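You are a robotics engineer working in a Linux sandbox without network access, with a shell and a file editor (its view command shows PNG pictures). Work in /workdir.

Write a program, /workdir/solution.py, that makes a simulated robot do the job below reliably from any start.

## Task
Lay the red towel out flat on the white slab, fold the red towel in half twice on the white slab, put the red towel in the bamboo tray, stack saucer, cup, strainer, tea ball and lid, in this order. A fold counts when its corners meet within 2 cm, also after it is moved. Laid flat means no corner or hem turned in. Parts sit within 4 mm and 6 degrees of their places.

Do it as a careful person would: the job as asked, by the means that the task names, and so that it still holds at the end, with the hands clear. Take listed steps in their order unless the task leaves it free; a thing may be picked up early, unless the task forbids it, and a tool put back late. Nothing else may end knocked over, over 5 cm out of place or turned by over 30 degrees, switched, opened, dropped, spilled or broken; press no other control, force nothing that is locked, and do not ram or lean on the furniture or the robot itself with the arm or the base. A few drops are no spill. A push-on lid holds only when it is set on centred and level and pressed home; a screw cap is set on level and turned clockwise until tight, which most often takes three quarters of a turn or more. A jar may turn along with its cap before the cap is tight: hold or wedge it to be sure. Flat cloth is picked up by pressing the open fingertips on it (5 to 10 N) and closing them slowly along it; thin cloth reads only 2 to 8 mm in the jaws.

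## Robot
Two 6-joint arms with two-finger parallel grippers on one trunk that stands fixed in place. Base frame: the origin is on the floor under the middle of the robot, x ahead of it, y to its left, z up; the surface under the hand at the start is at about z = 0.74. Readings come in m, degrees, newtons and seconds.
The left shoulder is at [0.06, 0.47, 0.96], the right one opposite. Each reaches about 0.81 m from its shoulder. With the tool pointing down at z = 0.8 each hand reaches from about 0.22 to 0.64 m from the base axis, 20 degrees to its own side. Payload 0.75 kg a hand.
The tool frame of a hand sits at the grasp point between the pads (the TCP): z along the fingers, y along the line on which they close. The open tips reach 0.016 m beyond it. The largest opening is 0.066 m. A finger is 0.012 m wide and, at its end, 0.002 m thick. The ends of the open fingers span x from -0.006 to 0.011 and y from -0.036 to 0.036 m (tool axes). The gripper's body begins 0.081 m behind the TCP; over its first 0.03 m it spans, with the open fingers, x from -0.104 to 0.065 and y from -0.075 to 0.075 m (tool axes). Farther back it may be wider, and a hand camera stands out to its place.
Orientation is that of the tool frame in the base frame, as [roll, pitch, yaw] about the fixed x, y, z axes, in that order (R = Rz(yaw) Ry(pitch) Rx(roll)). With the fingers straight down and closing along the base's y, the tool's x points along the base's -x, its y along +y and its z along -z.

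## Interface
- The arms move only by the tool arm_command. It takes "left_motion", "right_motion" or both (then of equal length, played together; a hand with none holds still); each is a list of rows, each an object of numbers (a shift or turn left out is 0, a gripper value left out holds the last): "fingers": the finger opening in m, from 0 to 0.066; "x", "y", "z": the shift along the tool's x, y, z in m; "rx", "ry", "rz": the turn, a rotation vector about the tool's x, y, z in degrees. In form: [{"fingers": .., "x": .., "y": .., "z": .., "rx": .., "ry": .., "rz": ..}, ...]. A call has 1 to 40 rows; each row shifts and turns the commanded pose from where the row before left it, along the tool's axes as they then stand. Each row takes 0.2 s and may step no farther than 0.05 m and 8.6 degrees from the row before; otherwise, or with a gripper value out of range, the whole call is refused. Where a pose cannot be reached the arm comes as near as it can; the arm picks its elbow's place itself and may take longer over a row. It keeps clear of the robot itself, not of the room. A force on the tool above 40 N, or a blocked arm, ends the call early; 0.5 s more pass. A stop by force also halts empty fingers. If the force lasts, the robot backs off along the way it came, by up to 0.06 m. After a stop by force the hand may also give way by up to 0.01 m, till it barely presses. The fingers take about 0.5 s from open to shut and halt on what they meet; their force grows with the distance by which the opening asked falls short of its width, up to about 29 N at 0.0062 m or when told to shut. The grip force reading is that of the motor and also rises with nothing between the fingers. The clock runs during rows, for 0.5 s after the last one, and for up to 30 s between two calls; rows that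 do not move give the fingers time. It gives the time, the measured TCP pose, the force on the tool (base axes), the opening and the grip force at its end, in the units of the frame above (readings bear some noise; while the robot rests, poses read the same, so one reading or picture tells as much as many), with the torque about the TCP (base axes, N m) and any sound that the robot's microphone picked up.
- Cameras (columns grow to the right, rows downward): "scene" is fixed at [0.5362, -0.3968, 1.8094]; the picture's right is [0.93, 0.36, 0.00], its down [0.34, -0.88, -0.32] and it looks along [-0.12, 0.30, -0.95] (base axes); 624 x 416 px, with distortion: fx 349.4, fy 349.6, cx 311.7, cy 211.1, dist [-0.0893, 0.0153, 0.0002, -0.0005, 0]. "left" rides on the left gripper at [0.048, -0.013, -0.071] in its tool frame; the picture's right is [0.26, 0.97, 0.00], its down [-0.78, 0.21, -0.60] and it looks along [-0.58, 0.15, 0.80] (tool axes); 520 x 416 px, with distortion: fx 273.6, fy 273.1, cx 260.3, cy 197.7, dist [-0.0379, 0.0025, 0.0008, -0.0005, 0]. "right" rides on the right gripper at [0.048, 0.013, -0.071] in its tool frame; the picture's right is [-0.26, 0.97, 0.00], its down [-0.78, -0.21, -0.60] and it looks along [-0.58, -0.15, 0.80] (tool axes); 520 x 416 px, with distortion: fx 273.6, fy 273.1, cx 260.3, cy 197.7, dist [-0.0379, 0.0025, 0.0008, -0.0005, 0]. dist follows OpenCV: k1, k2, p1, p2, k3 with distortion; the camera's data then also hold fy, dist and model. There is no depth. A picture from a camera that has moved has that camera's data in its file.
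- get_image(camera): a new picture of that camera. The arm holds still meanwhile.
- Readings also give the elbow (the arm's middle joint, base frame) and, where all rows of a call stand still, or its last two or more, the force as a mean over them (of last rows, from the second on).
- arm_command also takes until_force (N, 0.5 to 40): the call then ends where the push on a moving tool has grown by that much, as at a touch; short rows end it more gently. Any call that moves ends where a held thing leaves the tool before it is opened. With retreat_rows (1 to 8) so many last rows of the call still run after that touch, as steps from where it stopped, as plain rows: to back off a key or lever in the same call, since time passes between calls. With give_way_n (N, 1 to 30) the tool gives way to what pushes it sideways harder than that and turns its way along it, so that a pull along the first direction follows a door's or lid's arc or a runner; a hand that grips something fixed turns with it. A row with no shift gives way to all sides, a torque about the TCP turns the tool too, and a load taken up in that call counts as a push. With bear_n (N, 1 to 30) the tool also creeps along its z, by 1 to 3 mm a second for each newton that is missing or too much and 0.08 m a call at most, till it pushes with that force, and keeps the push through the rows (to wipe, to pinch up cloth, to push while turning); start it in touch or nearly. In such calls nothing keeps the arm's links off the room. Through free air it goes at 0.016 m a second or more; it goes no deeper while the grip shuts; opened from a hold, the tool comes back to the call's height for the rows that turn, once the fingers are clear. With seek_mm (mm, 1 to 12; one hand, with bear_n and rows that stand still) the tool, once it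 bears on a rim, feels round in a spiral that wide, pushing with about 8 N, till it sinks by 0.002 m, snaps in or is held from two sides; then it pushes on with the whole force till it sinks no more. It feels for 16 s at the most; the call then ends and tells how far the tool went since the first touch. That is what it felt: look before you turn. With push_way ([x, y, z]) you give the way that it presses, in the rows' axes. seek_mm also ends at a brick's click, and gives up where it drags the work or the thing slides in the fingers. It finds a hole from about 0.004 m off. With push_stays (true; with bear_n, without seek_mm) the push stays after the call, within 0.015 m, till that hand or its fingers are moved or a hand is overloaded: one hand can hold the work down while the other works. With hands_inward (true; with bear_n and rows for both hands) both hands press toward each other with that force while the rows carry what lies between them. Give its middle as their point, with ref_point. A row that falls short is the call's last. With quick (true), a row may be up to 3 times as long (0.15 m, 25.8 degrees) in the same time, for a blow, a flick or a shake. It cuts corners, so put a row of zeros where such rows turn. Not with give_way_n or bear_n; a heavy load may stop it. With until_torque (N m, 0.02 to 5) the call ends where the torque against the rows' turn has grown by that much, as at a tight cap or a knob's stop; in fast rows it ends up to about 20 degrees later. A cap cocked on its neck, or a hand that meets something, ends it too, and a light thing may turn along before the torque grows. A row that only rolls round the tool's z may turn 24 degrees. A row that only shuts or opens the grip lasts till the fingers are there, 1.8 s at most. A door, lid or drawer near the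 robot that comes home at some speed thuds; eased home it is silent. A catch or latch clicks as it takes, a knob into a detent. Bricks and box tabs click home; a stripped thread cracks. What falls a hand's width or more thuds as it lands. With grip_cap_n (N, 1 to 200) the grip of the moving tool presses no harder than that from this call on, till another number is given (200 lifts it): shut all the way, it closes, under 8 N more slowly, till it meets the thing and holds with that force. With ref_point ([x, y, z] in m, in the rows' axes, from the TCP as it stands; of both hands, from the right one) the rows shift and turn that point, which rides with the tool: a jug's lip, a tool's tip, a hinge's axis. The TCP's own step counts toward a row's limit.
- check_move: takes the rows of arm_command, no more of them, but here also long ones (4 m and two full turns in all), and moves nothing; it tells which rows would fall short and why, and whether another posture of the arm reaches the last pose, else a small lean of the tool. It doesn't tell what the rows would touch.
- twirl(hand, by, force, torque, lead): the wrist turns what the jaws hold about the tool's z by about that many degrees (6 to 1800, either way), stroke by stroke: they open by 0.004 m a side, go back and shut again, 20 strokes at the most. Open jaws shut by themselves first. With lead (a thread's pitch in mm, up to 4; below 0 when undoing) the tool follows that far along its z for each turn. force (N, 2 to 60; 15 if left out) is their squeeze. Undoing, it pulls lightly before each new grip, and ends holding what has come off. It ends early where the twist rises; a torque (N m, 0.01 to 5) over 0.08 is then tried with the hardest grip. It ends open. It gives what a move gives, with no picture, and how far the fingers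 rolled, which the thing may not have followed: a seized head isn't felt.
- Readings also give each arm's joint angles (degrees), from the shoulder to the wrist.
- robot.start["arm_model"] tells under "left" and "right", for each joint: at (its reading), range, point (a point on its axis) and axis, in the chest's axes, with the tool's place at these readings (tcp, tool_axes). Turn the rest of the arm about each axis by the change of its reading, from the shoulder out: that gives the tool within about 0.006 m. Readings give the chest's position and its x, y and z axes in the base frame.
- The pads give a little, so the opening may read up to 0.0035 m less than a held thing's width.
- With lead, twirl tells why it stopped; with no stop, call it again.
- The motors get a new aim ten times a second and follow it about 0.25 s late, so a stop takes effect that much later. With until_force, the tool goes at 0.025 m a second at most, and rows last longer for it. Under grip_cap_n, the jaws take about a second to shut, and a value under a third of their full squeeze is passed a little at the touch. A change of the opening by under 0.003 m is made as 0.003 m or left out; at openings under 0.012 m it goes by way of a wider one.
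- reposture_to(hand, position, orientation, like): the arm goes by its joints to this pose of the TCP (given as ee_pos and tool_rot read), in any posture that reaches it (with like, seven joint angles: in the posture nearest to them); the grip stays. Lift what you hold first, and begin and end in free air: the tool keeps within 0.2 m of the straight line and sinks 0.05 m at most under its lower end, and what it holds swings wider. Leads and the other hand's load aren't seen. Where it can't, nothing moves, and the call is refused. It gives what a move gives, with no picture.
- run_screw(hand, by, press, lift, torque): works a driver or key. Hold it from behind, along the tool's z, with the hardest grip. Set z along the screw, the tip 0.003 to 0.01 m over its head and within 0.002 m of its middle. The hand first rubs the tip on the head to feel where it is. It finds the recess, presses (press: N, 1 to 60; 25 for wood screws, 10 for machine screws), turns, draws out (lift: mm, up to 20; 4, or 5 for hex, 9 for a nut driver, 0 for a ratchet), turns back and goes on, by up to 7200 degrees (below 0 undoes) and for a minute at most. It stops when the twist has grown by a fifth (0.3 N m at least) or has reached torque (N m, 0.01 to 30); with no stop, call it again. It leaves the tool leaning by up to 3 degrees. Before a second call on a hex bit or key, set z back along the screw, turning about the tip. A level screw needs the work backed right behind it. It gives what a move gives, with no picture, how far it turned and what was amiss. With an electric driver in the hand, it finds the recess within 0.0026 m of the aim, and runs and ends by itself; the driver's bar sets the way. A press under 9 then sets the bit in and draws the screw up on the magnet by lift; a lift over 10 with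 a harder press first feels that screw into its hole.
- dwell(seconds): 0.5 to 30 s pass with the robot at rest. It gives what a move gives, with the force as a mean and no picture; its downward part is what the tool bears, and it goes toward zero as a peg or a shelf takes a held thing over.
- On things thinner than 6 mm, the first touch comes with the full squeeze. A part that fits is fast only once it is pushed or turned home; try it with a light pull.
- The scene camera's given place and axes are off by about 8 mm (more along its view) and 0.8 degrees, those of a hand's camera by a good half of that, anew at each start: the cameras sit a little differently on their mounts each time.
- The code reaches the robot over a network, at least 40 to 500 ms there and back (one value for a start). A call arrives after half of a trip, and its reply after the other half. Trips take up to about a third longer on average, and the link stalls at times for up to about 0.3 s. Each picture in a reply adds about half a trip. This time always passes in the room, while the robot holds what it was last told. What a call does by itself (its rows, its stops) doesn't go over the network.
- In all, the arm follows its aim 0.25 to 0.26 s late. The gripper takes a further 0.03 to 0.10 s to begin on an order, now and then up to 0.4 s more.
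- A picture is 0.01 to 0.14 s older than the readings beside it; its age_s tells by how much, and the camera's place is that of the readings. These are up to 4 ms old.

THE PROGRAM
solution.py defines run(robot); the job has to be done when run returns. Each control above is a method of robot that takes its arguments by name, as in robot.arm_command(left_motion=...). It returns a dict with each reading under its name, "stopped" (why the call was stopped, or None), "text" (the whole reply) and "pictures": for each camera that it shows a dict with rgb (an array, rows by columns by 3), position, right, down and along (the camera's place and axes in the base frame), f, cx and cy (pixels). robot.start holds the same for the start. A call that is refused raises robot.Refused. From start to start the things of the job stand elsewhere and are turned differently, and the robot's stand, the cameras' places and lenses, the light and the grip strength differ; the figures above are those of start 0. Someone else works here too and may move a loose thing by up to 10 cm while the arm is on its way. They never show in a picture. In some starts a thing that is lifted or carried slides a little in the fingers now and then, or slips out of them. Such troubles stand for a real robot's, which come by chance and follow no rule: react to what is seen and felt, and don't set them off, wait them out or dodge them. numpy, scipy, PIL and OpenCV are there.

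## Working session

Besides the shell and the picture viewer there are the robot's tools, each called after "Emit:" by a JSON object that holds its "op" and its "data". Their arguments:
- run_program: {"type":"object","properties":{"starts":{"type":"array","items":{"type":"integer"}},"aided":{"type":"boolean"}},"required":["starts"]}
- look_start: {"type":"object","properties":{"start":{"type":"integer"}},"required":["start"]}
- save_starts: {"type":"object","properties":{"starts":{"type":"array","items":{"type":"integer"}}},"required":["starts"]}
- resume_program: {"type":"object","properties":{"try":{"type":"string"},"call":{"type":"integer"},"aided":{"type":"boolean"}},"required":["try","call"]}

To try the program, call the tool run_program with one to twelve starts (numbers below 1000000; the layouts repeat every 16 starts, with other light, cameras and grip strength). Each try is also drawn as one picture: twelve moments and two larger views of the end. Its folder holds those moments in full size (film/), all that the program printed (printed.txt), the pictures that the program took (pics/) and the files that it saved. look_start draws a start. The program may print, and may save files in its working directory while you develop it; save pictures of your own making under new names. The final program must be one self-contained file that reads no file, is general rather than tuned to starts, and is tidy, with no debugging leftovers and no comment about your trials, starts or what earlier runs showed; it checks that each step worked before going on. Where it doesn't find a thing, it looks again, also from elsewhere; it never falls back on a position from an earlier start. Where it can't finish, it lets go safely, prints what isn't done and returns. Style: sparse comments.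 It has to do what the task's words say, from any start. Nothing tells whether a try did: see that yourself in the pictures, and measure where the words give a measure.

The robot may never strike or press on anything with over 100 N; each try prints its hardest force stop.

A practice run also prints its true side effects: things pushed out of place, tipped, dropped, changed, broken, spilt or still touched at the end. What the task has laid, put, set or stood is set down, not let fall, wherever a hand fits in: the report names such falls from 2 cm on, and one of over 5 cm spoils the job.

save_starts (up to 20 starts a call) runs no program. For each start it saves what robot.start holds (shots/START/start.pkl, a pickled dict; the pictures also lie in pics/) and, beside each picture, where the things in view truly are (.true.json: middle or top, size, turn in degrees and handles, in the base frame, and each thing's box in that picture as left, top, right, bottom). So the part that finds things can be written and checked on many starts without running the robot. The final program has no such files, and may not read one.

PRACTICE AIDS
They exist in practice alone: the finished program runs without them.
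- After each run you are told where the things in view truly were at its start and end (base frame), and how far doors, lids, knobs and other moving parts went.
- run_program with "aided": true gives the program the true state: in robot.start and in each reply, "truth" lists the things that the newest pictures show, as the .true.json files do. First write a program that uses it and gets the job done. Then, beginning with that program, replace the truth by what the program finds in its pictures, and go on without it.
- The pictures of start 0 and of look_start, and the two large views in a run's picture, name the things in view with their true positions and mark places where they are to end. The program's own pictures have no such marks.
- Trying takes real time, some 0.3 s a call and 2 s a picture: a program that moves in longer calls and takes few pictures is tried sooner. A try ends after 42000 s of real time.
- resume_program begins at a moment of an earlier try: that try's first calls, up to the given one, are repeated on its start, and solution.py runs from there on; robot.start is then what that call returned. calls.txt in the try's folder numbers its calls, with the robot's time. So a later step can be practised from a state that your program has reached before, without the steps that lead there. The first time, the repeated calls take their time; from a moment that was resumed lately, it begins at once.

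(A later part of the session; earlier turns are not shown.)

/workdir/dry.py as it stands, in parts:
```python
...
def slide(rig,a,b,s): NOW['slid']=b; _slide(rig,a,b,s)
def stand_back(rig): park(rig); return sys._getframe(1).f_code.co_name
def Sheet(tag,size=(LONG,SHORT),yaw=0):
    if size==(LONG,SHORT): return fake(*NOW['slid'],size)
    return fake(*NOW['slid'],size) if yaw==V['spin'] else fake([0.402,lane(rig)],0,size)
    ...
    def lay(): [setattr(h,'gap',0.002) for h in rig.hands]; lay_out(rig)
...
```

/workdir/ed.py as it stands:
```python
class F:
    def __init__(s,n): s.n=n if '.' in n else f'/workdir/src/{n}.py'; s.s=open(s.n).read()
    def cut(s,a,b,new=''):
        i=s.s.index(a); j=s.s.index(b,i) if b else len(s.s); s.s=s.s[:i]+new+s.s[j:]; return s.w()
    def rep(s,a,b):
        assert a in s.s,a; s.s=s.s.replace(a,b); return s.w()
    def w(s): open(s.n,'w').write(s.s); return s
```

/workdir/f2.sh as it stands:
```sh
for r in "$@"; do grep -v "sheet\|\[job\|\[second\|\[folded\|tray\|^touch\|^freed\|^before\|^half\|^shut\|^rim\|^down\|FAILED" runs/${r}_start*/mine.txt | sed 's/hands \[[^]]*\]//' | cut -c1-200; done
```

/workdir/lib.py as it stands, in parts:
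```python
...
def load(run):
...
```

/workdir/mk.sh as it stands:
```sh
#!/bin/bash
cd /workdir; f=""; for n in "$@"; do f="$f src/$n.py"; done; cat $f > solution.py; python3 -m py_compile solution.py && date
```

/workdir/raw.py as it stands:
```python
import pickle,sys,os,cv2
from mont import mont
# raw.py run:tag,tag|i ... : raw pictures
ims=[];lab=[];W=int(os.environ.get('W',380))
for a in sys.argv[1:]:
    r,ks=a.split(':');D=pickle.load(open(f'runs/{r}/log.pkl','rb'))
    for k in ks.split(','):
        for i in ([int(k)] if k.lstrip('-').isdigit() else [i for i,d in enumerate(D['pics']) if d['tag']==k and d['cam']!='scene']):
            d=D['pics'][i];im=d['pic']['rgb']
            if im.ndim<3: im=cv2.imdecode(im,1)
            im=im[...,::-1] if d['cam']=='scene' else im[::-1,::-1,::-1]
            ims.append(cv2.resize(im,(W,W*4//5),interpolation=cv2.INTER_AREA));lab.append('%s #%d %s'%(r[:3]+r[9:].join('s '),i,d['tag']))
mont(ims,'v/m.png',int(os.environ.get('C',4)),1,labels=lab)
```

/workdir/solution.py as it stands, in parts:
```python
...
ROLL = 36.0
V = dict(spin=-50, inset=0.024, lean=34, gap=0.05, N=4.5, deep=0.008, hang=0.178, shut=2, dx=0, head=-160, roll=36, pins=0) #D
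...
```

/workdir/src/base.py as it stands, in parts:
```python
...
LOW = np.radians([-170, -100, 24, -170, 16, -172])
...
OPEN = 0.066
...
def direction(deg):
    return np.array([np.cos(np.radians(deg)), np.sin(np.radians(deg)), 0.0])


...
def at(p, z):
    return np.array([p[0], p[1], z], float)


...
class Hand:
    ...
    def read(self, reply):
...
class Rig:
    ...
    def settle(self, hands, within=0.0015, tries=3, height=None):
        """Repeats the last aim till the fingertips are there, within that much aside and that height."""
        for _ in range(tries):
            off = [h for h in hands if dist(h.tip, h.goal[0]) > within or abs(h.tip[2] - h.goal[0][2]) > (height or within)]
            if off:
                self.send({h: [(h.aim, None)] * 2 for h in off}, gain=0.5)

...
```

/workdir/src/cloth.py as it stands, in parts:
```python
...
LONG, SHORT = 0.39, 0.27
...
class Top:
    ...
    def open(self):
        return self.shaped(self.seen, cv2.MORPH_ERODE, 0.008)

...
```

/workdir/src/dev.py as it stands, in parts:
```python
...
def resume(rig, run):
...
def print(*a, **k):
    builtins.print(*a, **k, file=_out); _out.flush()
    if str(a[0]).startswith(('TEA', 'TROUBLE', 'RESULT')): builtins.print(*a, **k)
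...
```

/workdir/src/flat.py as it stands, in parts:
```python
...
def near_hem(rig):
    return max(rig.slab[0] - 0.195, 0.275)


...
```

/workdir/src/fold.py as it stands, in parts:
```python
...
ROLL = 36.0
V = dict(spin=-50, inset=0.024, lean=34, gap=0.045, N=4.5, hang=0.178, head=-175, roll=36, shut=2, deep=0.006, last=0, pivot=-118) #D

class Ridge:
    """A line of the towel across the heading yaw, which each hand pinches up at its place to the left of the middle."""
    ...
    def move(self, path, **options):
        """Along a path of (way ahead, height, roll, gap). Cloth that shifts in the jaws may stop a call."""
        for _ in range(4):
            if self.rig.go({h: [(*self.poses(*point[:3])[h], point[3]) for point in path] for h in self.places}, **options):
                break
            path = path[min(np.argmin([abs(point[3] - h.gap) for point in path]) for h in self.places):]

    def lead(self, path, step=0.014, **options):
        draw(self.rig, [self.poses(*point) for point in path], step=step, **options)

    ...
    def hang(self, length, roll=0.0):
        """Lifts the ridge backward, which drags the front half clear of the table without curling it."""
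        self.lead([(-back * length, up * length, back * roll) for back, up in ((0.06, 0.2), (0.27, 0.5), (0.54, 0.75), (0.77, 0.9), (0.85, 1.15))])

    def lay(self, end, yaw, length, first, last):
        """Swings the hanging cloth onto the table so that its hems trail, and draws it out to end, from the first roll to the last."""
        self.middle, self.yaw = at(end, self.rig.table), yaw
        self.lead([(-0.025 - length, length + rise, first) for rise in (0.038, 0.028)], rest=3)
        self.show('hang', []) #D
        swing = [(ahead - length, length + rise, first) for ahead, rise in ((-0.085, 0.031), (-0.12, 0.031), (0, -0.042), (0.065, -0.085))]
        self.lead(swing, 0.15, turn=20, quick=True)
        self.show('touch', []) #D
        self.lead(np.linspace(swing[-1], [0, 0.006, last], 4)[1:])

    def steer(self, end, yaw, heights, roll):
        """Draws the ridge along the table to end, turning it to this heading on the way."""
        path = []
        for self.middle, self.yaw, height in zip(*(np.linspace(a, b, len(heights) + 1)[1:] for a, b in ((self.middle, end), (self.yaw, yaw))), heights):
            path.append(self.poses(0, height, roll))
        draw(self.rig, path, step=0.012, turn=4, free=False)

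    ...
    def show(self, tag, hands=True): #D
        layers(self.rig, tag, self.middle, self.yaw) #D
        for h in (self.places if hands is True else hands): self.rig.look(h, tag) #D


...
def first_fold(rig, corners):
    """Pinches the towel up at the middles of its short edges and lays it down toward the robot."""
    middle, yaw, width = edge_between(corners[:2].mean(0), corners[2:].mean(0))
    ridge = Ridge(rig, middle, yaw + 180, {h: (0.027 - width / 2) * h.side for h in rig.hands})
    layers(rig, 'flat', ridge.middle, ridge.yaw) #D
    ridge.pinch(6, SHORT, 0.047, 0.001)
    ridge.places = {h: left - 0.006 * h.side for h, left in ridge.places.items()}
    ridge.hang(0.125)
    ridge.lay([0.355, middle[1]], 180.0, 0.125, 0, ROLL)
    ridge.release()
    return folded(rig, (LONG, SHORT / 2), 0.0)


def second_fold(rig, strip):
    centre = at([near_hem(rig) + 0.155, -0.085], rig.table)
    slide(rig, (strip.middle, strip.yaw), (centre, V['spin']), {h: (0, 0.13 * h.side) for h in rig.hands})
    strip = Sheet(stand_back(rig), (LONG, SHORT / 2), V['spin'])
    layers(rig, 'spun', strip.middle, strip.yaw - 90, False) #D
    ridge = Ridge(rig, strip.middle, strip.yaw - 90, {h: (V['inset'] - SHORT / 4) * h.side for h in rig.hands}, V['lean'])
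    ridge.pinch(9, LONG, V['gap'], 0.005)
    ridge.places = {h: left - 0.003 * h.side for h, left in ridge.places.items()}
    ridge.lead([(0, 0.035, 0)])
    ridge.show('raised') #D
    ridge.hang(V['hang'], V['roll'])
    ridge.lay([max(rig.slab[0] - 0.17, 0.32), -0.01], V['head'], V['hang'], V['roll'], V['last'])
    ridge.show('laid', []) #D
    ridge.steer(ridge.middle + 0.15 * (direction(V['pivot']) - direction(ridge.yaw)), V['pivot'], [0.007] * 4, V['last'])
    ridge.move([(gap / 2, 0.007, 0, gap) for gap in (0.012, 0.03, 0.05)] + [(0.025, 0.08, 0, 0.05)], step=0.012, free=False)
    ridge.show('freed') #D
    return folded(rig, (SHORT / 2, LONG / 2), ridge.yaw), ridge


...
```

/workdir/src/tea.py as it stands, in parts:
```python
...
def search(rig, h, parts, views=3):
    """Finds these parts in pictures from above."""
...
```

View /workdir/v/m.png

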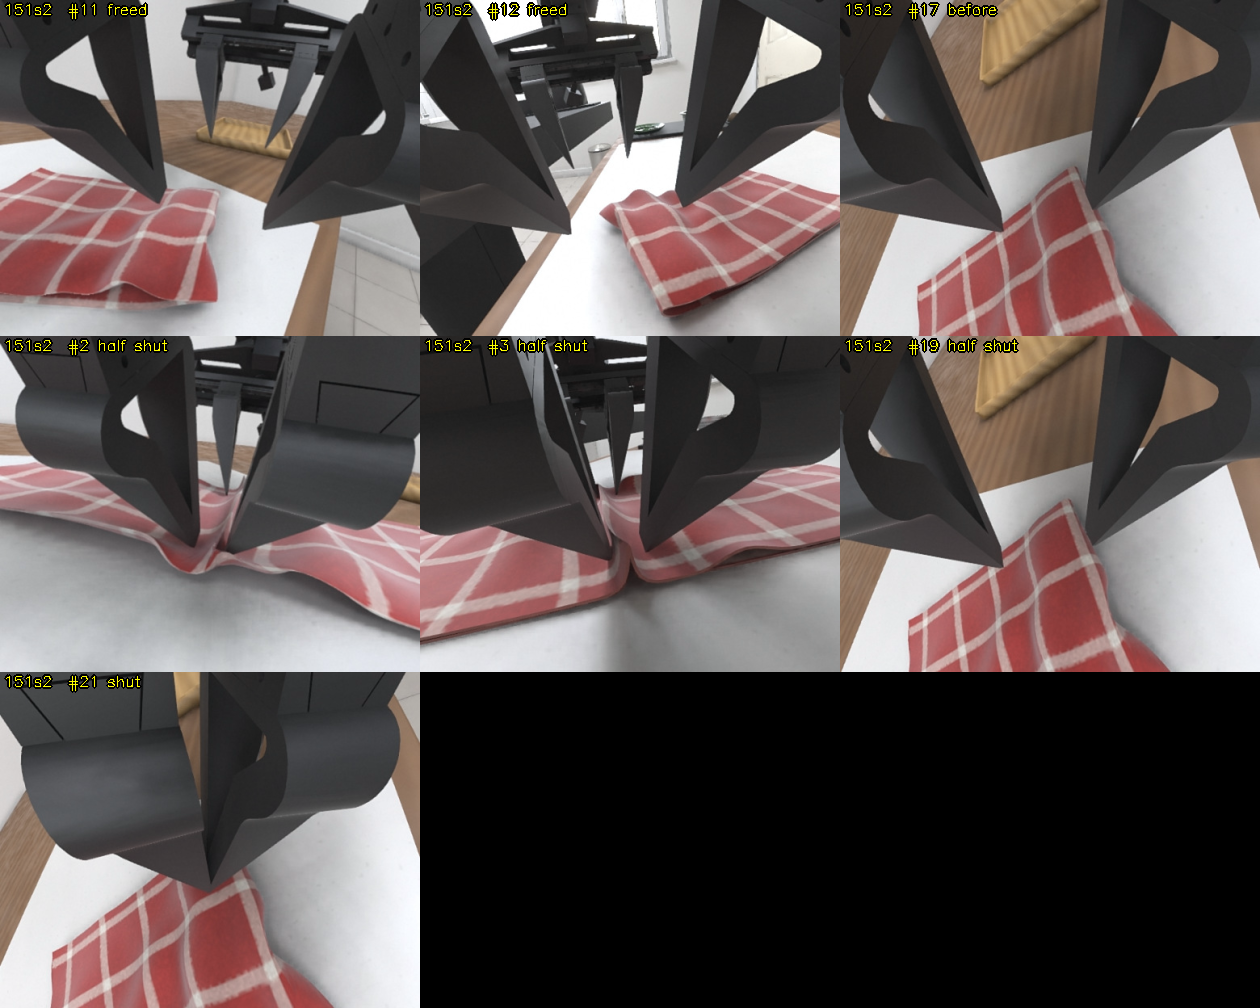

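```bash
cd /workdir && python3 - <<'E'
from ed import F
f=F('fold')
f.cut("    def lay(self","    def steer",'''    def lay(self, end, yaw, length, rolls):
        """Swings the hanging cloth onto the table so that its hems trail, and draws it out to end."""
        self.middle, self.yaw = at(end, self.rig.table), yaw
        self.lead([(-0.025 - length, length + rise, rolls[1]) for rise in (0.038, 0.028)], rest=3)
        self.show('hang', []) #D
        swing = [(ahead - length, length + rise, rolls[k]) for ahead, rise, k in ((-0.085, 0.031, 0), (-0.12, 0.031, 0), (0, -0.042, 1), (0.065, -0.085, 2))]
        self.lead(swing, 0.15, turn=20, quick=True)
        self.show('touch', []) #D
        self.lead(np.linspace(swing[-1], [0, 0.006, rolls[3]], 4)[1:])

''')
f.rep("180.0, 0.125, 0, ROLL)","180.0, 0.125, (0, 0, 0, ROLL))")
f.rep("ridge.lay([max(rig.slab[0] - 0.17, 0.32), -0.01], V['head'], V['hang'], V['roll'], V['last'])","ridge.lay([0.33, min(-0.01, rig.border - 0.19)], V['head'], V['hang'], (36, 24, 12, V['last']))")
f.rep("ridge.hang(V['hang'], V['roll'])","ridge.hang(V['hang'], 28)")
f.rep("ridge.steer(ridge.middle + 0.15 * (direction(V['pivot']) - direction(ridge.yaw)), V['pivot']","ridge.steer(at([0.405, -0.125], rig.table), V['pivot']")
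f.rep("pivot=-118","pivot=-114")
E
python3 dry.py
```

```text
== 0.448 -0.02 0.24
== 0.448 0.03 0.145
== 0.448 0.08 0.2
== 0.498 -0.07 0.23
== 0.498 0.08 0.24
  fold second_fold/steer draw(self.rig, path, step=0.012, turn=4, fre         apart 10 joint 1.7 stand 53 low 37 tilt 34
```

```bash
cd /workdir && printf 'dict(all=1)\n' > variant.txt && ./mk.sh base cam calib cloth dev towel flat tray fold main e60
```

```text
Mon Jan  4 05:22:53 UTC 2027
```

Emit:
{"op": "resume_program", "data": {"try": "153_start2", "call": 149, "aided": true}}

```text
start 2: the program ran to its end; ended at 335 s after 71 calls; force stops 0; side effects: towel tray was pushed out of place; picture: runs/154_start2/film.png
truly, at the start (base frame, m): red towel middle [0.595, 0.174, 0.762], its own corners [[0.614, 0.284, 0.742], [0.545, 0.157, 0.741], [0.584, 0.044, 0.741], [0.68, 0.236, 0.741]], 23% lying open; white slab top [0.448, 0.03, 0.74], turned -90.0 degrees; towel tray top [0.466, -0.365, 0.746], turned -78.0 degrees; green saucer middle [0.314, 0.348, 0.757], turned -168.0 degrees; green tea cup middle [0.676, 0.348, 0.773], turned 108.0 degrees; tea strainer middle [0.435, 0.305, 0.771], turned 163.0 degrees; pressed tea ball middle [0.535, 0.327, 0.762], turned -91.0 degrees; green cup lid middle [0.483, 0.446, 0.766], turned 3.0 degrees; tea board middle [0.423, 0.375, 0.747], turned -90.0 degrees; bamboo tray middle [0.466, -0.365, 0.751], turned -78.0 degrees
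truly, at the end (base frame, m): red towel middle [0.44, -0.074, 0.742], its own corners [[0.324, -0.244, 0.746], [0.625, -0.001, 0.749], [0.628, 0.001, 0.747], [0.326, -0.242, 0.744]], 51% lying open; white slab top [0.448, 0.03, 0.74], turned -90.0 degrees; towel tray top [0.459, -0.511, 0.746], turned -163.0 degrees; green saucer middle [0.314, 0.348, 0.757], turned -168.0 degrees; green tea cup middle [0.676, 0.348, 0.773], turned 108.0 degrees; tea strainer middle [0.435, 0.305, 0.771], turned 163.0 degrees; pressed tea ball middle [0.535, 0.327, 0.762], turned -91.0 degrees; green cup lid middle [0.483, 0.446, 0.766], turned 3.0 degrees; bamboo tray middle [0.459, -0.511, 0.751], turned -163.0 degrees; tea board middle [0.423, 0.375, 0.747], turned -90.0 degrees
```

```bash
cd /workdir && cut -c1-200 runs/154_start*/mine.txt; W=380 C=4 python3 raw.py "154_start2:half shut,raised,freed,before,shut,entry,down"
```

```text
VARIANT dict(all=1)
  [job #0 t=252] [[478, -179, 6], [478, 211, 11], [475, 216, 7], [477, -175, 4]] open 0.51 top 0.753
   sheet 1.088 yaw -0 [110.  97. 101.  93.] [ 2. -8. -4. -4.] [5. 4. 2. 5.] [ -6. -10.] 142
  [second_fold #1 t=269] [[322, -263, 6], [623, -12, 11], [625, -7, 7], [325, -259, 4]] open 0.52 top 0.752
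   sheet 1.093 yaw -51 [109. 104. 105. 103.] [ 1. -8. -6. -6.] [5. 4. 4. 5.] [ -6. -12.] 142
spun t=269 pairs 392 392 cross 5 7 all 397 [[200, 68, 6], [-192, 65, 11], [-197, 63, 7], [195, 67, 4]]
   aim left -2.6 1.0
   aim right -2.6 0.99
   down left [-0.5  1.1  0.4] tilt 33
   down right [-0.5 -0.2  1. ] tilt 34
pinched t=286 pairs 354 355 cross 5 6 all 359 [[179, 68, 6], [-175, 68, 10], [-180, 66, 7], [175, 68, 4]] hands [-3, -43, 5] [-3, 44, 6] 0.0041 0.0049
   aim left -2.6 0.98
   aim right 0.0 0.99
   down left [ 0.2 -0.1  0.1] tilt 33
   down right [-3.9  0.4  1.5] tilt 34
pinched t=301 pairs 355 355 cross 4 5 all 358 [[179, 67, 6], [-175, 68, 10], [-179, 67, 6], [176, 66, 4]] hands [-3, -44, 5] [-3, 44, 5] 0.0061 0.0064
   aim left -4.3 0.99
   aim right -3.5 1.0
   down left [-0.3  1.3  0.9] tilt 33
   down right [-0.2 -1.1  0.7] tilt 35
pinched t=317 pairs 356 355 cross 4 5 all 359 [[179, 53, 6], [-177, 73, 10], [-179, 73, 6], [175, 53, 4]] hands [-9, -44, 5] [-5, 41, 6] 0.0061 0.0078
   aim left -2.6 0.99
   aim right -1.7 1.0
   down left [-0.8  1.9  4.9] tilt 33
   down right [-1.   0.1  0.6] tilt 34
pinched t=331 pairs 358 359 cross 3 5 all 362 [[176, 54, 6], [-182, 54, 10], [-185, 55, 7], [173, 54, 4]] hands [-15, -44, 6] [-8, 43, 5] 0.0078 0.0081
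FAILED Slip() ['second_fold 1497', 'pinch 1430'] 335.3
```

View /workdir/v/m.png

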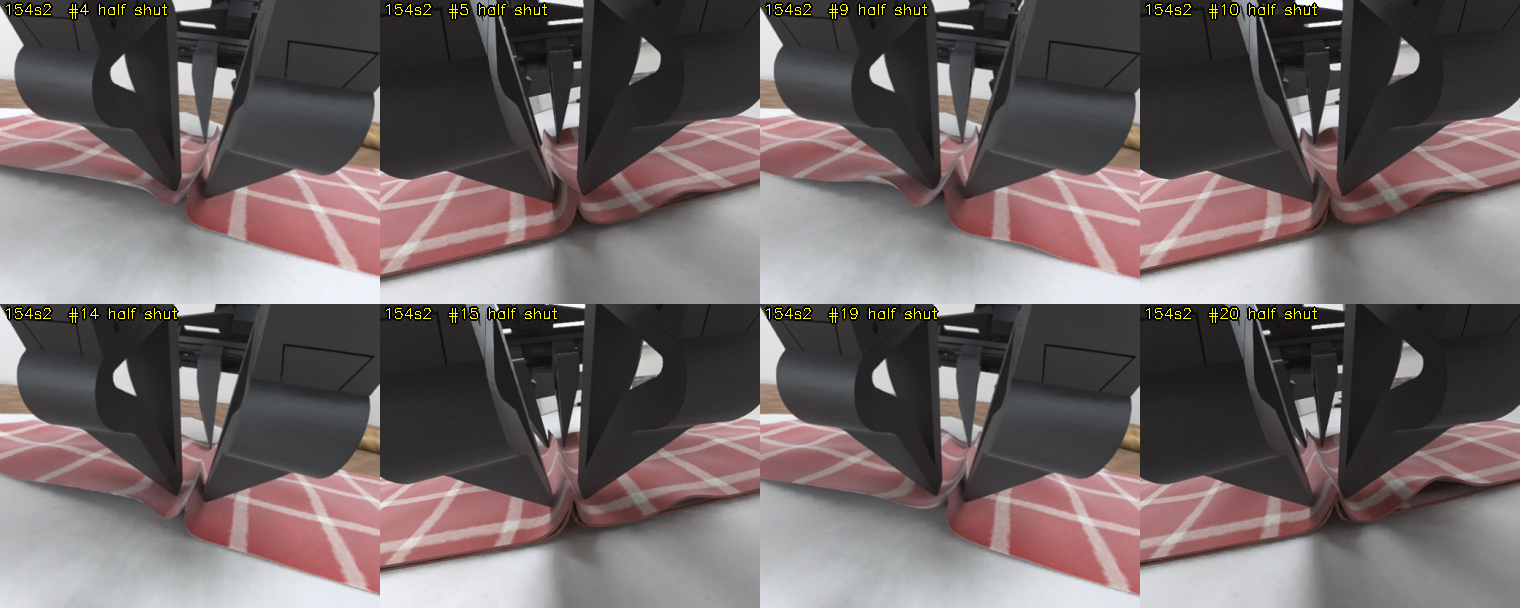

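```bash
cd /workdir && bash f2.sh 152 153 148 | grep -v "^!!"; python3 - <<'E'
import pickle,re
D=pickle.load(open('runs/154_start2/log.pkl','rb'))
for i,m in enumerate(D['moves']):
    if m['right']['gap']<0.02: print(i,m['clock'],m['n'],m['stopped'],re.findall(r'(\w+_(?:finger_gap|grip_force|ft_force)): (.*)',m['text']))
E
```

```text
VARIANT dict(all=1,dx=0.004,inset=0.02)
spun t=269 pairs 391 390 cross 5 7 all 395 [[200, 68, 6], [-191, 64, 11], [-196, 62, 6], [195, 67, 4]]
   down left [ 0.7 -3.7 10.7] tilt 34
   down right [3.  2.3 8.6] tilt 34
pinched t=283 pairs 352 356 cross 3 6 all 358 [[177, 68, 6], [-175, 66, 9], [-181, 64, 7], [175, 67, 4]]  [-2, 46, 7] 0.0055 0.0035
raised t=284 pairs 340 343 cross 4 7 all 346 [[174, 69, 6], [-166, 66, 9], [-172, 65, 7], [171, 68, 4]]  [-1, 47, 39] 0.0055 0.0035
hang t=291 pairs 62 46 cross 9 33 all 62 [[-195, 57, 16], [-239, 24, 44], [-214, 8, 29], [-197, 49, 19]]  [-200, 49, 202] 0.0055 0.0032
CHECK False [[9, 11, 8, -12], [8, 17, 28, 37]]
FOLD t=304 pairs 38 48 cross 7 19 all 52 [[-87, 89, 1], [-82, 53, 12], [-94, 38, 12], [-92, 85, 1]]
VARIANT dict(all=1,dx=-0.003,N=6)
spun t=269 pairs 389 390 cross 5 7 all 394 [[199, 68, 6], [-191, 65, 11], [-195, 62, 6], [195, 66, 4]]
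   down left [ 1.3 -5.4 10.1] tilt 34
   down right [3.5 3.3 9. ] tilt 34
pinched t=284 pairs 348 350 cross 4 7 all 354 [[184, 63, 6], [-164, 74, 10], [-170, 72, 7], [180, 64, 5]]  [-1, 43, 6] 0.0023 0.0122
raised t=285 pairs 338 346 cross 4 12 all 350 [[180, 61, 7], [-157, 76, 8], [-169, 73, 7], [177, 61, 5]]  [2, 40, 30] 0.0023 0.0119
hang t=293 pairs 37 44 cross 147 135 all 161 [[-187, 62, 21], [-217, 69, 41], [-219, -61, 2], [-182, -84, 4]]  [-200, 46, 204] 0.0023 0.0119
CHECK False [[-62, 12, 20, -61], [-9, 52, 104, -41]]
FOLD t=306 pairs 22 86 cross 173 210 all 210 [[-73, 120, 2], [-53, 126, 7], [-123, -72, 1], [-41, -50, 1]]
VARIANT dict()
spun t=270 pairs 391 391 cross 5 7 all 395 [[200, 67, 6], [-191, 64, 11], [-196, 62, 7], [195, 66, 4]]
   down left [ 1.5 -2.6  6.6] tilt 34
   down right [2.7 1.7 7.8] tilt 34
pinched t=283 pairs 350 353 cross 3 7 all 355 [[179, 66, 6], [-171, 70, 10], [-176, 68, 6], [176, 66, 4]]  [-3, 41, 9] 0.002 0.0032
hang t=291 pairs 45 25 cross 8 23 all 45 [[-142, 53, 31], [-185, 50, 42], [-165, 57, 33], [-143, 45, 32]]  [-149, 42, 214] 0.002 0.0032
CHECK False [[6, 15, 10, 6], [10, 11, 11, 12]]
FOLD t=304 pairs 26 24 cross 16 7 all 31 [[61, 68, 1], [73, 90, 9], [74, 96, 5], [55, 82, 1]]
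14 285.0 4 None [('left_ft_force', '[6.4, -7.2, 11.9]'), ('left_finger_gap', '0.0139'), ('left_grip_force', '4.4'), ('right_ft_force', '[-3.2, 0.2, 18.2]'), ('right_finger_gap', '0.013'), ('right_grip_force', '3.8')]
15 286.1 2 None [('left_ft_force', '[1.1, -0.8, 0.5]'), ('left_finger_gap', '0.0041'), ('left_grip_force', '22.2'), ('right_ft_force', '[8.1, 4.3, 1.7]'), ('right_finger_gap', '0.0049'), ('right_grip_force', '6.1')]
23 298.9 8 stopped in row 8 (right hand): the held thing left the tool; the commanded pose is now the measured one [('left_ft_force', '[-0.3, -0.9, 3.5]'), ('left_finger_gap', '0.0142'), ('left_grip_force', '0.1'), ('right_ft_force', '[5.3, 3.3, 2.5]'), ('right_finger_gap', '0.0128'), ('right_grip_force', '2.6')]
24 299.7 1 None [('left_ft_force', '[2.1, -5.5, 11.9]'), ('left_finger_gap', '0.0142'), ('left_grip_force', '0.1'), ('right_ft_force', '[9.6, 6.2, 12.0]'), ('right_finger_gap', '0.0128'), ('right_grip_force', '3.1')]
25 301.4 2 None [('left_ft_force', '[-3.0, 3.2, 0.4]'), ('left_finger_gap', '0.0061'), ('left_grip_force', '6.0'), ('right_ft_force', '[-2.3, -0.4, 1.9]'), ('right_finger_gap', '0.0064'), ('right_grip_force', '7.0')]
34 315.0 8 stopped in row 8 (left hand): the held thing left the tool; the commanded pose is now the measured one [('left_ft_force', '[0.2, -1.6, 3.5]'), ('left_finger_gap', '0.0125'), ('left_grip_force', '2.6'), ('right_ft_force', '[6.3, 2.9, 2.0]'), ('right_finger_gap', '0.0142'), ('right_grip_force', '0.0')]
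35 315.8 1 None [('left_ft_force', '[7.6, -10.1, 12.0]'), ('left_finger_gap', '0.0125'), ('left_grip_force', '3.2'), ('right_ft_force', '[3.2, 3.3, 19.0]'), ('right_finger_gap', '0.0139'), ('right_grip_force', '0.0')]
36 317.0 2 None [('left_ft_force', '[-0.6, 1.3, -0.4]'), ('left_finger_gap', '0.0061'), ('left_grip_force', '7.0'), ('right_ft_force', '[-6.7, -1.8, 0.2]'), ('right_finger_gap', '0.0078'), ('right_grip_force', '8.3')]
43 328.5 8 stopped in row 8 (right hand): the held thing left the tool; the commanded pose is now the measured one [('left_ft_force', '[0.4, -0.5, 2.3]'), ('left_finger_gap', '0.0125'), ('left_grip_force', '2.5'), ('right_ft_force', '[-1.0, -0.8, 3.3]'), ('right_finger_gap', '0.0142'), ('right_grip_force', '0.0')]
44 329.8 1 None [('left_ft_force', '[2.2, -3.5, 11.9]'), ('left_finger_gap', '0.0128'), ('left_grip_force', '2.7'), ('right_ft_force', '[6.9, 4.3, 14.6]'), ('right_finger_gap', '0.0142'), ('right_grip_force', '0.1')]
45 331.4 2 None [('left_ft_force', '[1.2, -1.0, 0.8]'), ('left_finger_gap', '0.0078'), ('left_grip_force', '8.6'), ('right_ft_force', '[-2.0, -0.4, 1.5]'), ('right_finger_gap', '0.0081'), ('right_grip_force', '8.8')]
```

```bash
cd /workdir && cat hz.py; S=2 C=4 python3 hz.py "154_start2:half shut" "151_start2:half shut,raised" "152_start2:half shut,raised" "153_start2:half shut,raised" "148_start2:half shut,raised"
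```

```text
import pickle,sys,os,cv2
from mont import mont
# hz.py run:tag,tag : zoomed right-hand pictures round the fingertips
ims=[];lab=[];S=float(os.environ.get('S',2.2))
for a in sys.argv[1:]:
    r,ks=a.split(':');D=pickle.load(open(f'runs/{r}/log.pkl','rb'))
    for i,d in enumerate(D['pics']):
        if d['tag'] in ks.split(',') and d['cam'] in os.environ.get('CAM','right'):
            im=cv2.imdecode(d['pic']['rgb'],1)[::-1,::-1,::-1][190:340,150:370]
            ims.append(cv2.resize(im,None,fx=S,fy=S,interpolation=cv2.INTER_CUBIC));lab.append('%s #%d %s'%(r[:3]+r[9:].join('s '),i,d['tag']))
mont(ims,'v/m.png',int(os.environ.get('C',3)),1,labels=lab)
```

View /workdir/v/m.png

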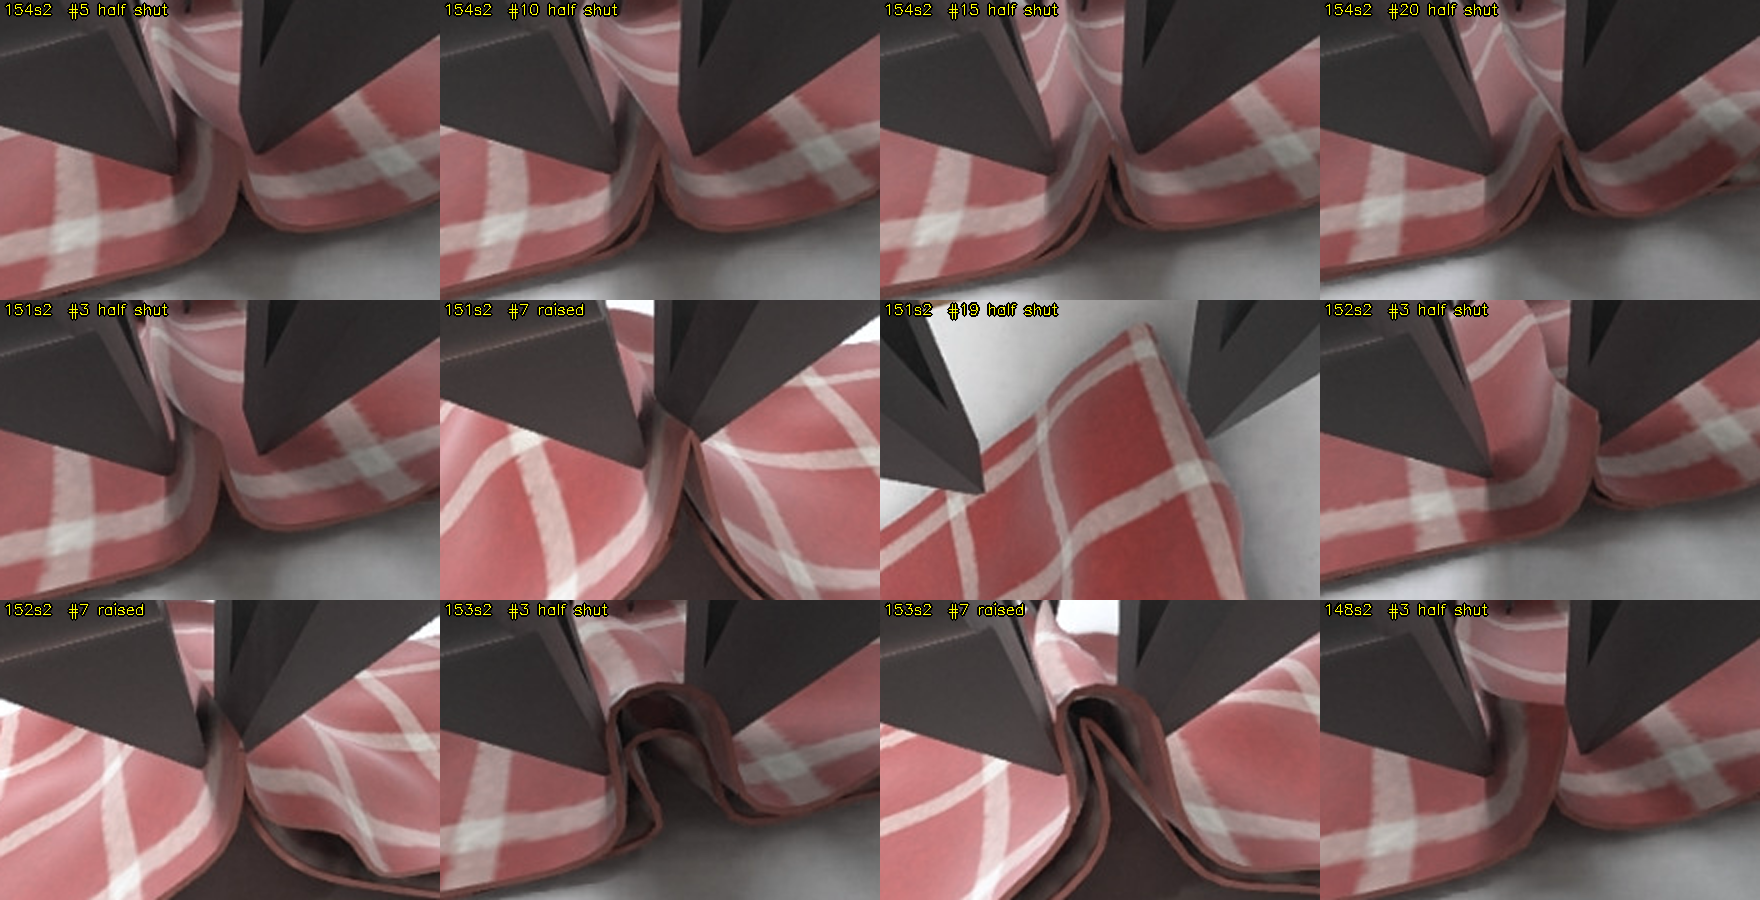

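```bash
cd /workdir && python3 - <<'E'
import pickle,re
for r in '148 149 151 152 153'.split():
  D=pickle.load(open(f'runs/{r}_start2/log.pkl','rb'));n=0;print(r)
  for i,m in enumerate(D['moves']):
    if m['right']['gap']<0.02 and n<5:
        n+=1;print('  ',i,m['clock'],m['n'],str(m['stopped'])[:20],[b for a,b in re.findall(r'(\w+_(?:finger_gap|grip_force|ft_force)): (.*)',m['text'])])
E
```

```text
148
   11 282.2 8 None ['[-0.5, 1.9, 9.1]', '0.0159', '2.2', '[5.5, 2.9, 11.9]', '0.0154', '2.4']
   12 283.4 2 None ['[2.3, -3.5, -4.5]', '0.002', '20.3', '[-2.3, -1.3, -3.3]', '0.0032', '22.1']
   13 288.2 21 None ['[2.3, -2.8, -4.9]', '0.002', '20.1', '[3.5, 3.3, -3.5]', '0.0032', '22.0']
   14 291.0 11 None ['[1.8, -2.9, 2.4]', '0.002', '19.4', '[0.4, 2.3, 0.9]', '0.0032', '22.0']
   15 293.1 4 None ['[-0.9, 7.1, 1.8]', '0.002', '19.7', '[5.6, 4.8, -4.1]', '0.0032', '22.2']
149
   11 283.2 4 None ['[-1.7, 2.9, 12.3]', '0.0159', '0.0', '[-2.0, 0.8, 17.9]', '0.0154', '3.8']
   12 284.9 2 None ['[-0.3, 0.4, 0.3]', '0.0026', '20.0', '[8.6, 4.5, -1.8]', '0.0026', '3.8']
   13 289.8 21 None ['[1.4, -3.1, -4.0]', '0.002', '19.5', '[-7.7, -2.3, -2.8]', '0.0026', '4.0']
   14 292.6 11 None ['[0.8, -2.2, 2.2]', '0.002', '18.9', '[2.3, 3.9, 2.1]', '0.0026', '3.6']
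   15 294.6 4 None ['[1.2, -2.0, 1.9]', '0.002', '18.9', '[4.8, 6.8, -3.6]', '0.0026', '3.9']
151
   10 281.3 8 None ['[2.8, -2.3, 9.2]', '0.0142', '2.5', '[4.0, 2.4, 14.1]', '0.0148', '5.2']
   11 283.0 2 None ['[0.1, 1.8, -2.5]', '0.002', '22.0', '[-0.7, 0.6, -1.8]', '0.0032', '21.6']
   12 284.5 4 None ['[6.6, -10.5, -5.4]', '0.002', '21.4', '[0.8, 1.7, -5.0]', '0.0032', '21.9']
   13 289.1 19 None ['[2.2, -3.1, -5.2]', '0.002', '21.5', '[16.7, 11.7, -0.3]', '0.0032', '22.7']
   14 291.7 10 None ['[1.5, -2.6, 2.7]', '0.002', '21.7', '[2.6, 4.5, 1.9]', '0.0032', '21.5']
152
   10 281.4 8 None ['[2.5, -2.4, 10.7]', '0.0159', '2.0', '[3.1, 2.3, 11.6]', '0.0157', '0.1']
   11 282.6 2 None ['[-1.5, 2.5, -2.0]', '0.0055', '13.7', '[-4.1, -1.1, -0.9]', '0.0035', '22.1']
   12 284.0 4 None ['[3.8, -7.2, -6.4]', '0.0055', '13.1', '[0.4, 0.9, -4.8]', '0.0035', '22.1']
   13 288.7 19 None ['[2.4, -2.8, -4.8]', '0.0052', '12.8', '[-2.5, 0.9, -3.6]', '0.0032', '22.3']
   14 291.1 9 None ['[-0.3, -2.0, 2.5]', '0.0055', '13.6', '[4.2, 5.0, 1.4]', '0.0032', '21.7']
153
   10 281.4 8 stopped in row 8 (le ['[-0.1, -1.4, 1.3]', '0.0159', '0.0', '[6.7, 2.7, 2.3]', '0.0145', '4.9']
   11 282.2 1 None ['[3.6, -4.2, 16.3]', '0.0159', '0.0', '[-0.5, 2.2, 22.5]', '0.0145', '3.6']
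   12 283.9 2 None ['[0.9, 0.9, 3.4]', '0.0023', '9.2', '[-2.8, -1.7, 2.4]', '0.0122', '20.6']
   13 285.4 4 None ['[5.6, -10.2, -4.9]', '0.0023', '9.5', '[0.6, 2.5, -5.5]', '0.0119', '20.5']
   14 290.0 19 None ['[1.7, -2.5, -5.1]', '0.0023', '9.6', '[2.8, 4.3, -3.2]', '0.0119', '20.1']
```

```bash
cd /workdir && python3 - <<'E'
import pickle,re,glob,collections
import numpy as np
H=collections.Counter();ex=[]
for f in sorted(glob.glob('runs/1[2-5]*/log.pkl')):
    D=pickle.load(open(f,'rb'))
    for h in('left','right'):
        seq=[]
        for m in D['moves']:
            g=re.search(h+r'_grip_force: (.*)',m['text'])
            if g: seq.append((m[h]['gap'],float(g.group(1)),m['clock']))
        for i in range(1,len(seq)-3):
            if seq[i][0]<0.0105 and seq[i-1][0]>=0.0105:
                H[(int(seq[i][0]*1000),int(seq[i][1]//4)*4)]+=1
                if seq[i][1]<14 and seq[i][0]>0.0007: ex.append((f[5:17],h[0],[(round(a*1000,1),b) for a,b,c in seq[i-1:i+4]]))
for g in range(11): print(g,[H[(g,k)] for k in range(0,36,4)])
print(len(ex))
for e in ex[::3][:45]: print(e)
E
```

```text
0 [1, 0, 0, 1, 19, 27, 42, 1, 0]
1 [0, 1, 1, 1, 0, 1, 7, 20, 58]
2 [5, 35, 14, 5, 0, 42, 30, 34, 133]
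3 [11, 14, 6, 4, 2, 9, 4, 3, 6]
4 [11, 12, 1, 0, 0, 4, 2, 2, 3]
5 [3, 7, 0, 1, 0, 2, 0, 0, 2]
6 [0, 6, 3, 2, 1, 10, 5, 8, 29]
7 [0, 0, 2, 0, 1, 3, 0, 2, 0]
8 [0, 0, 1, 2, 1, 2, 1, 2, 3]
9 [2, 0, 0, 0, 1, 1, 1, 5, 1]
10 [1, 0, 0, 0, 0, 2, 1, 2, 0]
149
('120_start0/l', 'l', [(13.0, 0.1), (5.8, 4.8), (5.6, 4.9), (5.6, 4.5), (5.6, 4.5)])
('121_start0/l', 'l', [(12.7, 1.4), (2.9, 7.0), (2.9, 7.6), (3.0, 7.9), (3.2, 8.0)])
('121_start1/l', 'l', [(11.3, 0.2), (0.8, 0.0), (0.8, 0.4), (0.8, 0.5), (29.8, 0.0)])
('121_start1/l', 'r', [(12.8, 0.2), (2.7, 7.8), (2.7, 8.3), (2.7, 7.7), (2.7, 8.1)])
('121_start10/', 'l', [(13.6, 0.1), (3.1, 10.6), (2.7, 7.9), (2.4, 8.3), (2.4, 8.0)])
('121_start11/', 'r', [(12.6, 4.2), (5.0, 5.6), (2.2, 33.1), (2.0, 32.8), (2.0, 32.7)])
('121_start11/', 'r', [(13.6, 0.0), (5.0, 5.0), (4.8, 4.3), (4.8, 4.0), (4.8, 3.4)])
('121_start12/', 'r', [(12.7, 0.5), (4.6, 3.8), (0.4, 33.0), (30.4, 0.1), (65.5, 0.0)])
('121_start3/l', 'l', [(11.6, 2.8), (2.8, 6.3), (2.8, 6.2), (2.8, 5.9), (2.8, 6.6)])
('121_start3/l', 'r', [(51.2, 0.0), (7.2, 11.7), (5.2, 6.0), (5.2, 5.9), (4.2, 32.9)])
('121_start4/l', 'r', [(12.2, 4.4), (2.3, 7.3), (2.3, 7.4), (2.3, 7.6), (2.3, 7.4)])
('121_start5/l', 'l', [(12.6, 1.9), (3.7, 6.6), (3.1, 5.9), (3.1, 6.1), (3.1, 5.3)])
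('121_start6/l', 'r', [(13.3, 0.1), (4.2, 3.9), (2.9, 24.7), (2.9, 25.1), (2.9, 25.3)])
('121_start7/l', 'r', [(14.4, 0.9), (1.8, 10.5), (1.8, 10.3), (1.8, 9.6), (1.8, 9.8)])
('122_start0/l', 'l', [(11.5, 4.3), (3.9, 8.6), (3.2, 6.3), (3.3, 6.7), (3.2, 6.9)])
('122_start0/l', 'r', [(11.2, 0.0), (2.5, 5.8), (2.5, 7.1), (2.5, 6.5), (2.5, 5.7)])
('122_start0/l', 'r', [(12.6, 5.5), (3.2, 9.6), (3.2, 11.0), (3.2, 10.4), (3.2, 10.2)])
('122_start1/l', 'r', [(11.3, 0.1), (2.7, 6.4), (2.7, 6.4), (2.7, 6.3), (2.7, 6.1)])
('122_start1/l', 'r', [(12.2, 3.5), (4.0, 4.8), (1.9, 32.7), (1.9, 33.0), (65.9, 0.0)])
('122_start10/', 'l', [(12.6, 0.6), (3.1, 4.1), (3.1, 4.0), (3.1, 3.7), (3.1, 3.9)])
('122_start10/', 'r', [(11.6, 0.8), (3.1, 9.8), (3.1, 9.4), (3.1, 9.8), (3.1, 9.9)])
('122_start11/', 'r', [(14.0, 0.3), (4.0, 4.9), (3.6, 4.4), (3.6, 4.5), (3.6, 4.3)])
('122_start11/', 'r', [(13.4, 0.1), (4.0, 9.5), (3.2, 6.2), (3.2, 6.8), (3.2, 5.9)])
('122_start2/l', 'l', [(11.6, 1.1), (2.6, 4.8), (2.6, 4.7), (0.3, 0.0), (30.2, 0.0)])
('122_start2/l', 'r', [(11.6, 1.0), (3.8, 7.2), (3.2, 5.7), (3.2, 5.9), (3.2, 6.4)])
('122_start5/l', 'l', [(13.3, 0.2), (3.7, 2.3), (2.0, 21.9), (2.0, 22.0), (2.0, 22.1)])
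('122_start6/l', 'l', [(12.2, 0.1), (3.1, 5.1), (2.9, 4.0), (2.9, 4.6), (66.0, 0.1)])
('122_start6/l', 'r', [(12.2, 0.1), (4.4, 4.8), (1.8, 24.8), (1.8, 25.1), (65.8, 0.1)])
('122_start7/l', 'r', [(12.9, 0.7), (3.6, 11.0), (3.0, 8.6), (2.7, 8.1), (2.7, 8.9)])
('122_start8/l', 'l', [(13.2, 0.0), (2.8, 8.0), (2.8, 7.5), (2.8, 7.7), (2.5, 7.7)])
('122_start8/l', 'r', [(11.2, 3.2), (2.0, 4.7), (2.0, 4.6), (2.0, 4.7), (66.1, 0.1)])
('122_start9/l', 'r', [(14.4, 0.9), (5.9, 2.9), (2.2, 28.4), (2.2, 28.4), (2.3, 28.0)])
('133_start0/l', 'l', [(13.8, 0.1), (2.7, 10.5), (2.7, 10.5), (2.7, 10.6), (2.7, 10.8)])
('133_start10/', 'l', [(12.2, 0.5), (3.7, 3.6), (3.7, 3.4), (3.7, 3.8), (3.7, 3.3)])
('133_start11/', 'l', [(13.6, 0.0), (4.2, 3.7), (4.2, 3.4), (4.2, 3.3), (4.2, 4.0)])
('133_start2/l', 'r', [(13.3, 6.1), (2.9, 5.4), (2.9, 5.3), (2.9, 5.1), (2.9, 5.7)])
('133_start3/l', 'l', [(14.0, 1.2), (2.2, 9.9), (2.2, 9.6), (2.2, 9.8), (2.2, 9.6)])
('133_start4/l', 'r', [(13.7, 0.0), (3.0, 6.0), (2.7, 5.7), (2.7, 5.7), (2.7, 5.4)])
('133_start5/l', 'r', [(12.6, 1.8), (4.8, 3.4), (4.8, 3.5), (4.8, 3.1), (4.8, 2.9)])
('133_start8/l', 'l', [(14.3, 0.8), (2.0, 9.1), (2.0, 9.6), (2.0, 9.6), (2.0, 9.2)])
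('133_start9/l', 'r', [(14.2, 0.0), (3.4, 12.2), (3.2, 12.6), (3.4, 12.4), (3.4, 11.9)])
('136_start1/l', 'l', [(13.7, 3.6), (2.7, 7.6), (2.7, 7.1), (2.7, 7.0), (2.7, 7.5)])
('136_start2/l', 'r', [(13.9, 0.0), (2.6, 4.0), (2.3, 3.4), (2.3, 3.0), (2.3, 3.6)])
('136_start4/l', 'l', [(12.2, 4.6), (3.8, 4.1), (3.4, 3.7), (3.8, 3.9), (3.8, 3.8)])
('136_start6/l', 'l', [(12.5, 2.5), (3.9, 6.4), (3.1, 4.0), (3.1, 4.1), (3.6, 6.0)])
```

```bash
cd /workdir
cat > src/e61.py <<'E'

def job(rig):
    resume(rig, '136')
    strip = Sheet(stand_back(rig), (LONG, SHORT / 2))
    centre = at([near_hem(rig) + 0.155, -0.085], rig.table)
    slide(rig, (strip.middle, strip.yaw), (centre, V['spin']), {h: (0, 0.13 * h.side) for h in rig.hands})
    strip = Sheet(stand_back(rig), (LONG, SHORT / 2), V['spin'])
    self = Ridge(rig, strip.middle, strip.yaw - 90, {h: (V['inset'] - SHORT / 4) * h.side for h in rig.hands}, V['lean'])
    hands, gap, floor = list(self.places), 0.045, 0.005
    def tell(tag): print('  ', tag, rig.last['clock'], [(rig.last[h.name + '_finger_gap'], rig.last[h.name + '_grip_force']) for h in hands], rig.last['stopped'])
    def grip(w, **o):
        rig.last = rig.robot.arm_command(left_motion=[dict(fingers=w)], right_motion=[dict(fingers=w)], **o); [h.read(rig.last) for h in hands]; tell('grip %s %s' % (w, o))
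    self.move([(0, height, 0, OPEN) for height in (0.07, 0.025)])
    for k in range(4):
        rig.settle(hands, 0.003, height=0.005)
        self.aim(9, LONG)
        self.move([(0, floor + 0.01, 0, gap)], step=0.006)
        rig.settle(hands, 0.0015, height=0.005)
        self.move([(0, floor, 0, gap)], step=0.005, free=False)
        closing = [(0, floor, 0, w) for w in (gap, *np.linspace(gap, 0.014, 7), 0, 0)]
        self.move(closing[:-2], press=4.5); tell('half')
        self.move(closing[-2:], press=2, **(dict(grip_cap_n=20) if k == 2 else {})); tell('shut %d' % k)
        grip(0)
        if k == 0: grip(0, grip_cap_n=20); grip(0, grip_cap_n=200)
        if k == 1: grip(0, grip_cap_n=100); grip(0.001); grip(0)
        if k == 2: grip(0, grip_cap_n=200)
        if k == 3: grip(0.008); grip(0)
        self.move(closing[-3::-1], press=4.5)
        self.move([(0, 0.025, 0, gap), (0, 0.025, 0, OPEN)], step=0.012)
E
./mk.sh base cam calib cloth dev towel flat tray fold main e61
```

```text
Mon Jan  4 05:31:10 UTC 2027
```

Emit:
{"op": "resume_program", "data": {"try": "154_start2", "call": 149, "aided": true}}

```text
start 2: the program ran to its end; ended at 352 s after 70 calls; force stops 0; side effects: towel tray was pushed out of place; picture: runs/155_start2/film.png
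truly, at the start (base frame, m): red towel middle [0.595, 0.174, 0.762], its own corners [[0.614, 0.284, 0.742], [0.545, 0.157, 0.741], [0.584, 0.044, 0.741], [0.68, 0.236, 0.741]], 23% lying open; white slab top [0.448, 0.03, 0.74], turned -90.0 degrees; towel tray top [0.466, -0.365, 0.746], turned -78.0 degrees; green saucer middle [0.314, 0.348, 0.757], turned -168.0 degrees; green tea cup middle [0.676, 0.348, 0.773], turned 108.0 degrees; tea strainer middle [0.435, 0.305, 0.771], turned 163.0 degrees; pressed tea ball middle [0.535, 0.327, 0.762], turned -91.0 degrees; green cup lid middle [0.483, 0.446, 0.766], turned 3.0 degrees; tea board middle [0.423, 0.375, 0.747], turned -90.0 degrees; bamboo tray middle [0.466, -0.365, 0.751], turned -78.0 degrees
truly, at the end (base frame, m): red towel middle [0.441, -0.082, 0.742], its own corners [[0.335, -0.257, 0.746], [0.626, -0.016, 0.75], [0.629, -0.013, 0.746], [0.337, -0.254, 0.745]], 51% lying open; white slab top [0.448, 0.03, 0.74], turned -90.0 degrees; towel tray top [0.459, -0.511, 0.746], turned -163.0 degrees; green saucer middle [0.314, 0.348, 0.757], turned -168.0 degrees; green tea cup middle [0.676, 0.348, 0.773], turned 108.0 degrees; tea strainer middle [0.435, 0.305, 0.771], turned 163.0 degrees; pressed tea ball middle [0.535, 0.327, 0.762], turned -91.0 degrees; green cup lid middle [0.483, 0.446, 0.766], turned 3.0 degrees; bamboo tray middle [0.459, -0.511, 0.751], turned -163.0 degrees; tea board middle [0.423, 0.375, 0.747], turned -90.0 degrees
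```

```bash
cd /workdir && cut -c1-200 runs/155_start*/mine.txt
```

```text
  [job #0 t=252] [[478, -179, 6], [478, 211, 11], [475, 216, 7], [477, -175, 4]] open 0.51 top 0.753
   sheet 1.088 yaw -0 [110.  97. 101.  93.] [ 2. -8. -4. -4.] [5. 4. 2. 5.] [ -6. -10.] 142
  [job #1 t=269] [[324, -262, 6], [622, -10, 11], [624, -5, 7], [327, -259, 4]] open 0.52 top 0.752
   sheet 1.091 yaw -50 [115. 103. 104. 104.] [ 1. -9. -4. -4.] [6. 4. 3. 6.] [ -6. -11.] 142
   aim left -2.6 1.0
   aim right -2.6 0.99
   half 284.4 [(0.0125, 1.3), (0.0128, 1.7)] None
   shut 0 285.6 [(0.0038, 22.0), (0.0061, 4.8)] None
   grip 0 {} 286.4 [(0.0038, 22.0), (0.0061, 5.1)] None
   grip 0 {'grip_cap_n': 20} 287.1 [(0.0038, 22.1), (0.0061, 5.1)] None
   grip 0 {'grip_cap_n': 200} 287.9 [(0.0038, 22.4), (0.0061, 4.9)] None
   aim left -3.5 1.0
   aim right -0.9 0.99
   half 299.8 [(0.0139, 0.0), (0.0128, 2.1)] None
   shut 1 301.3 [(0.0041, 22.0), (0.0046, 2.8)] None
   grip 0 {} 302.0 [(0.0041, 22.3), (0.0046, 2.8)] None
   grip 0 {'grip_cap_n': 100} 302.8 [(0.0041, 22.6), (0.0046, 2.3)] None
   grip 0.001 {} 308.4 [(0.0041, 21.8), (0.0046, 2.7)] None
   grip 0 {} 313.9 [(0.0041, 21.6), (0.0046, 2.2)] None
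   aim left -1.7 0.99
   aim right -1.7 1.0
   half 327.9 [(0.0136, 4.3), (0.0136, 4.6)] None
   shut 2 328.9 [(0.0046, 21.8), (0.0046, 3.0)] None
   grip 0 {} 329.6 [(0.0046, 21.8), (0.0046, 2.9)] None
   grip 0 {'grip_cap_n': 200} 330.4 [(0.0046, 22.2), (0.0046, 2.6)] None
   aim left 0.9 1.0
   aim right -0.9 1.0
   half 342.9 [(0.0133, 3.5), (0.0139, 5.2)] None
   shut 3 344.4 [(0.0041, 22.1), (0.0055, 3.8)] None
   grip 0 {} 345.2 [(0.0041, 21.6), (0.0052, 3.7)] None
   grip 0.008 {} 346.5 [(0.0113, 0.0), (0.0084, 0.0)] None
   grip 0 {} 347.9 [(0.0043, 22.0), (0.0038, 15.6)] None
```

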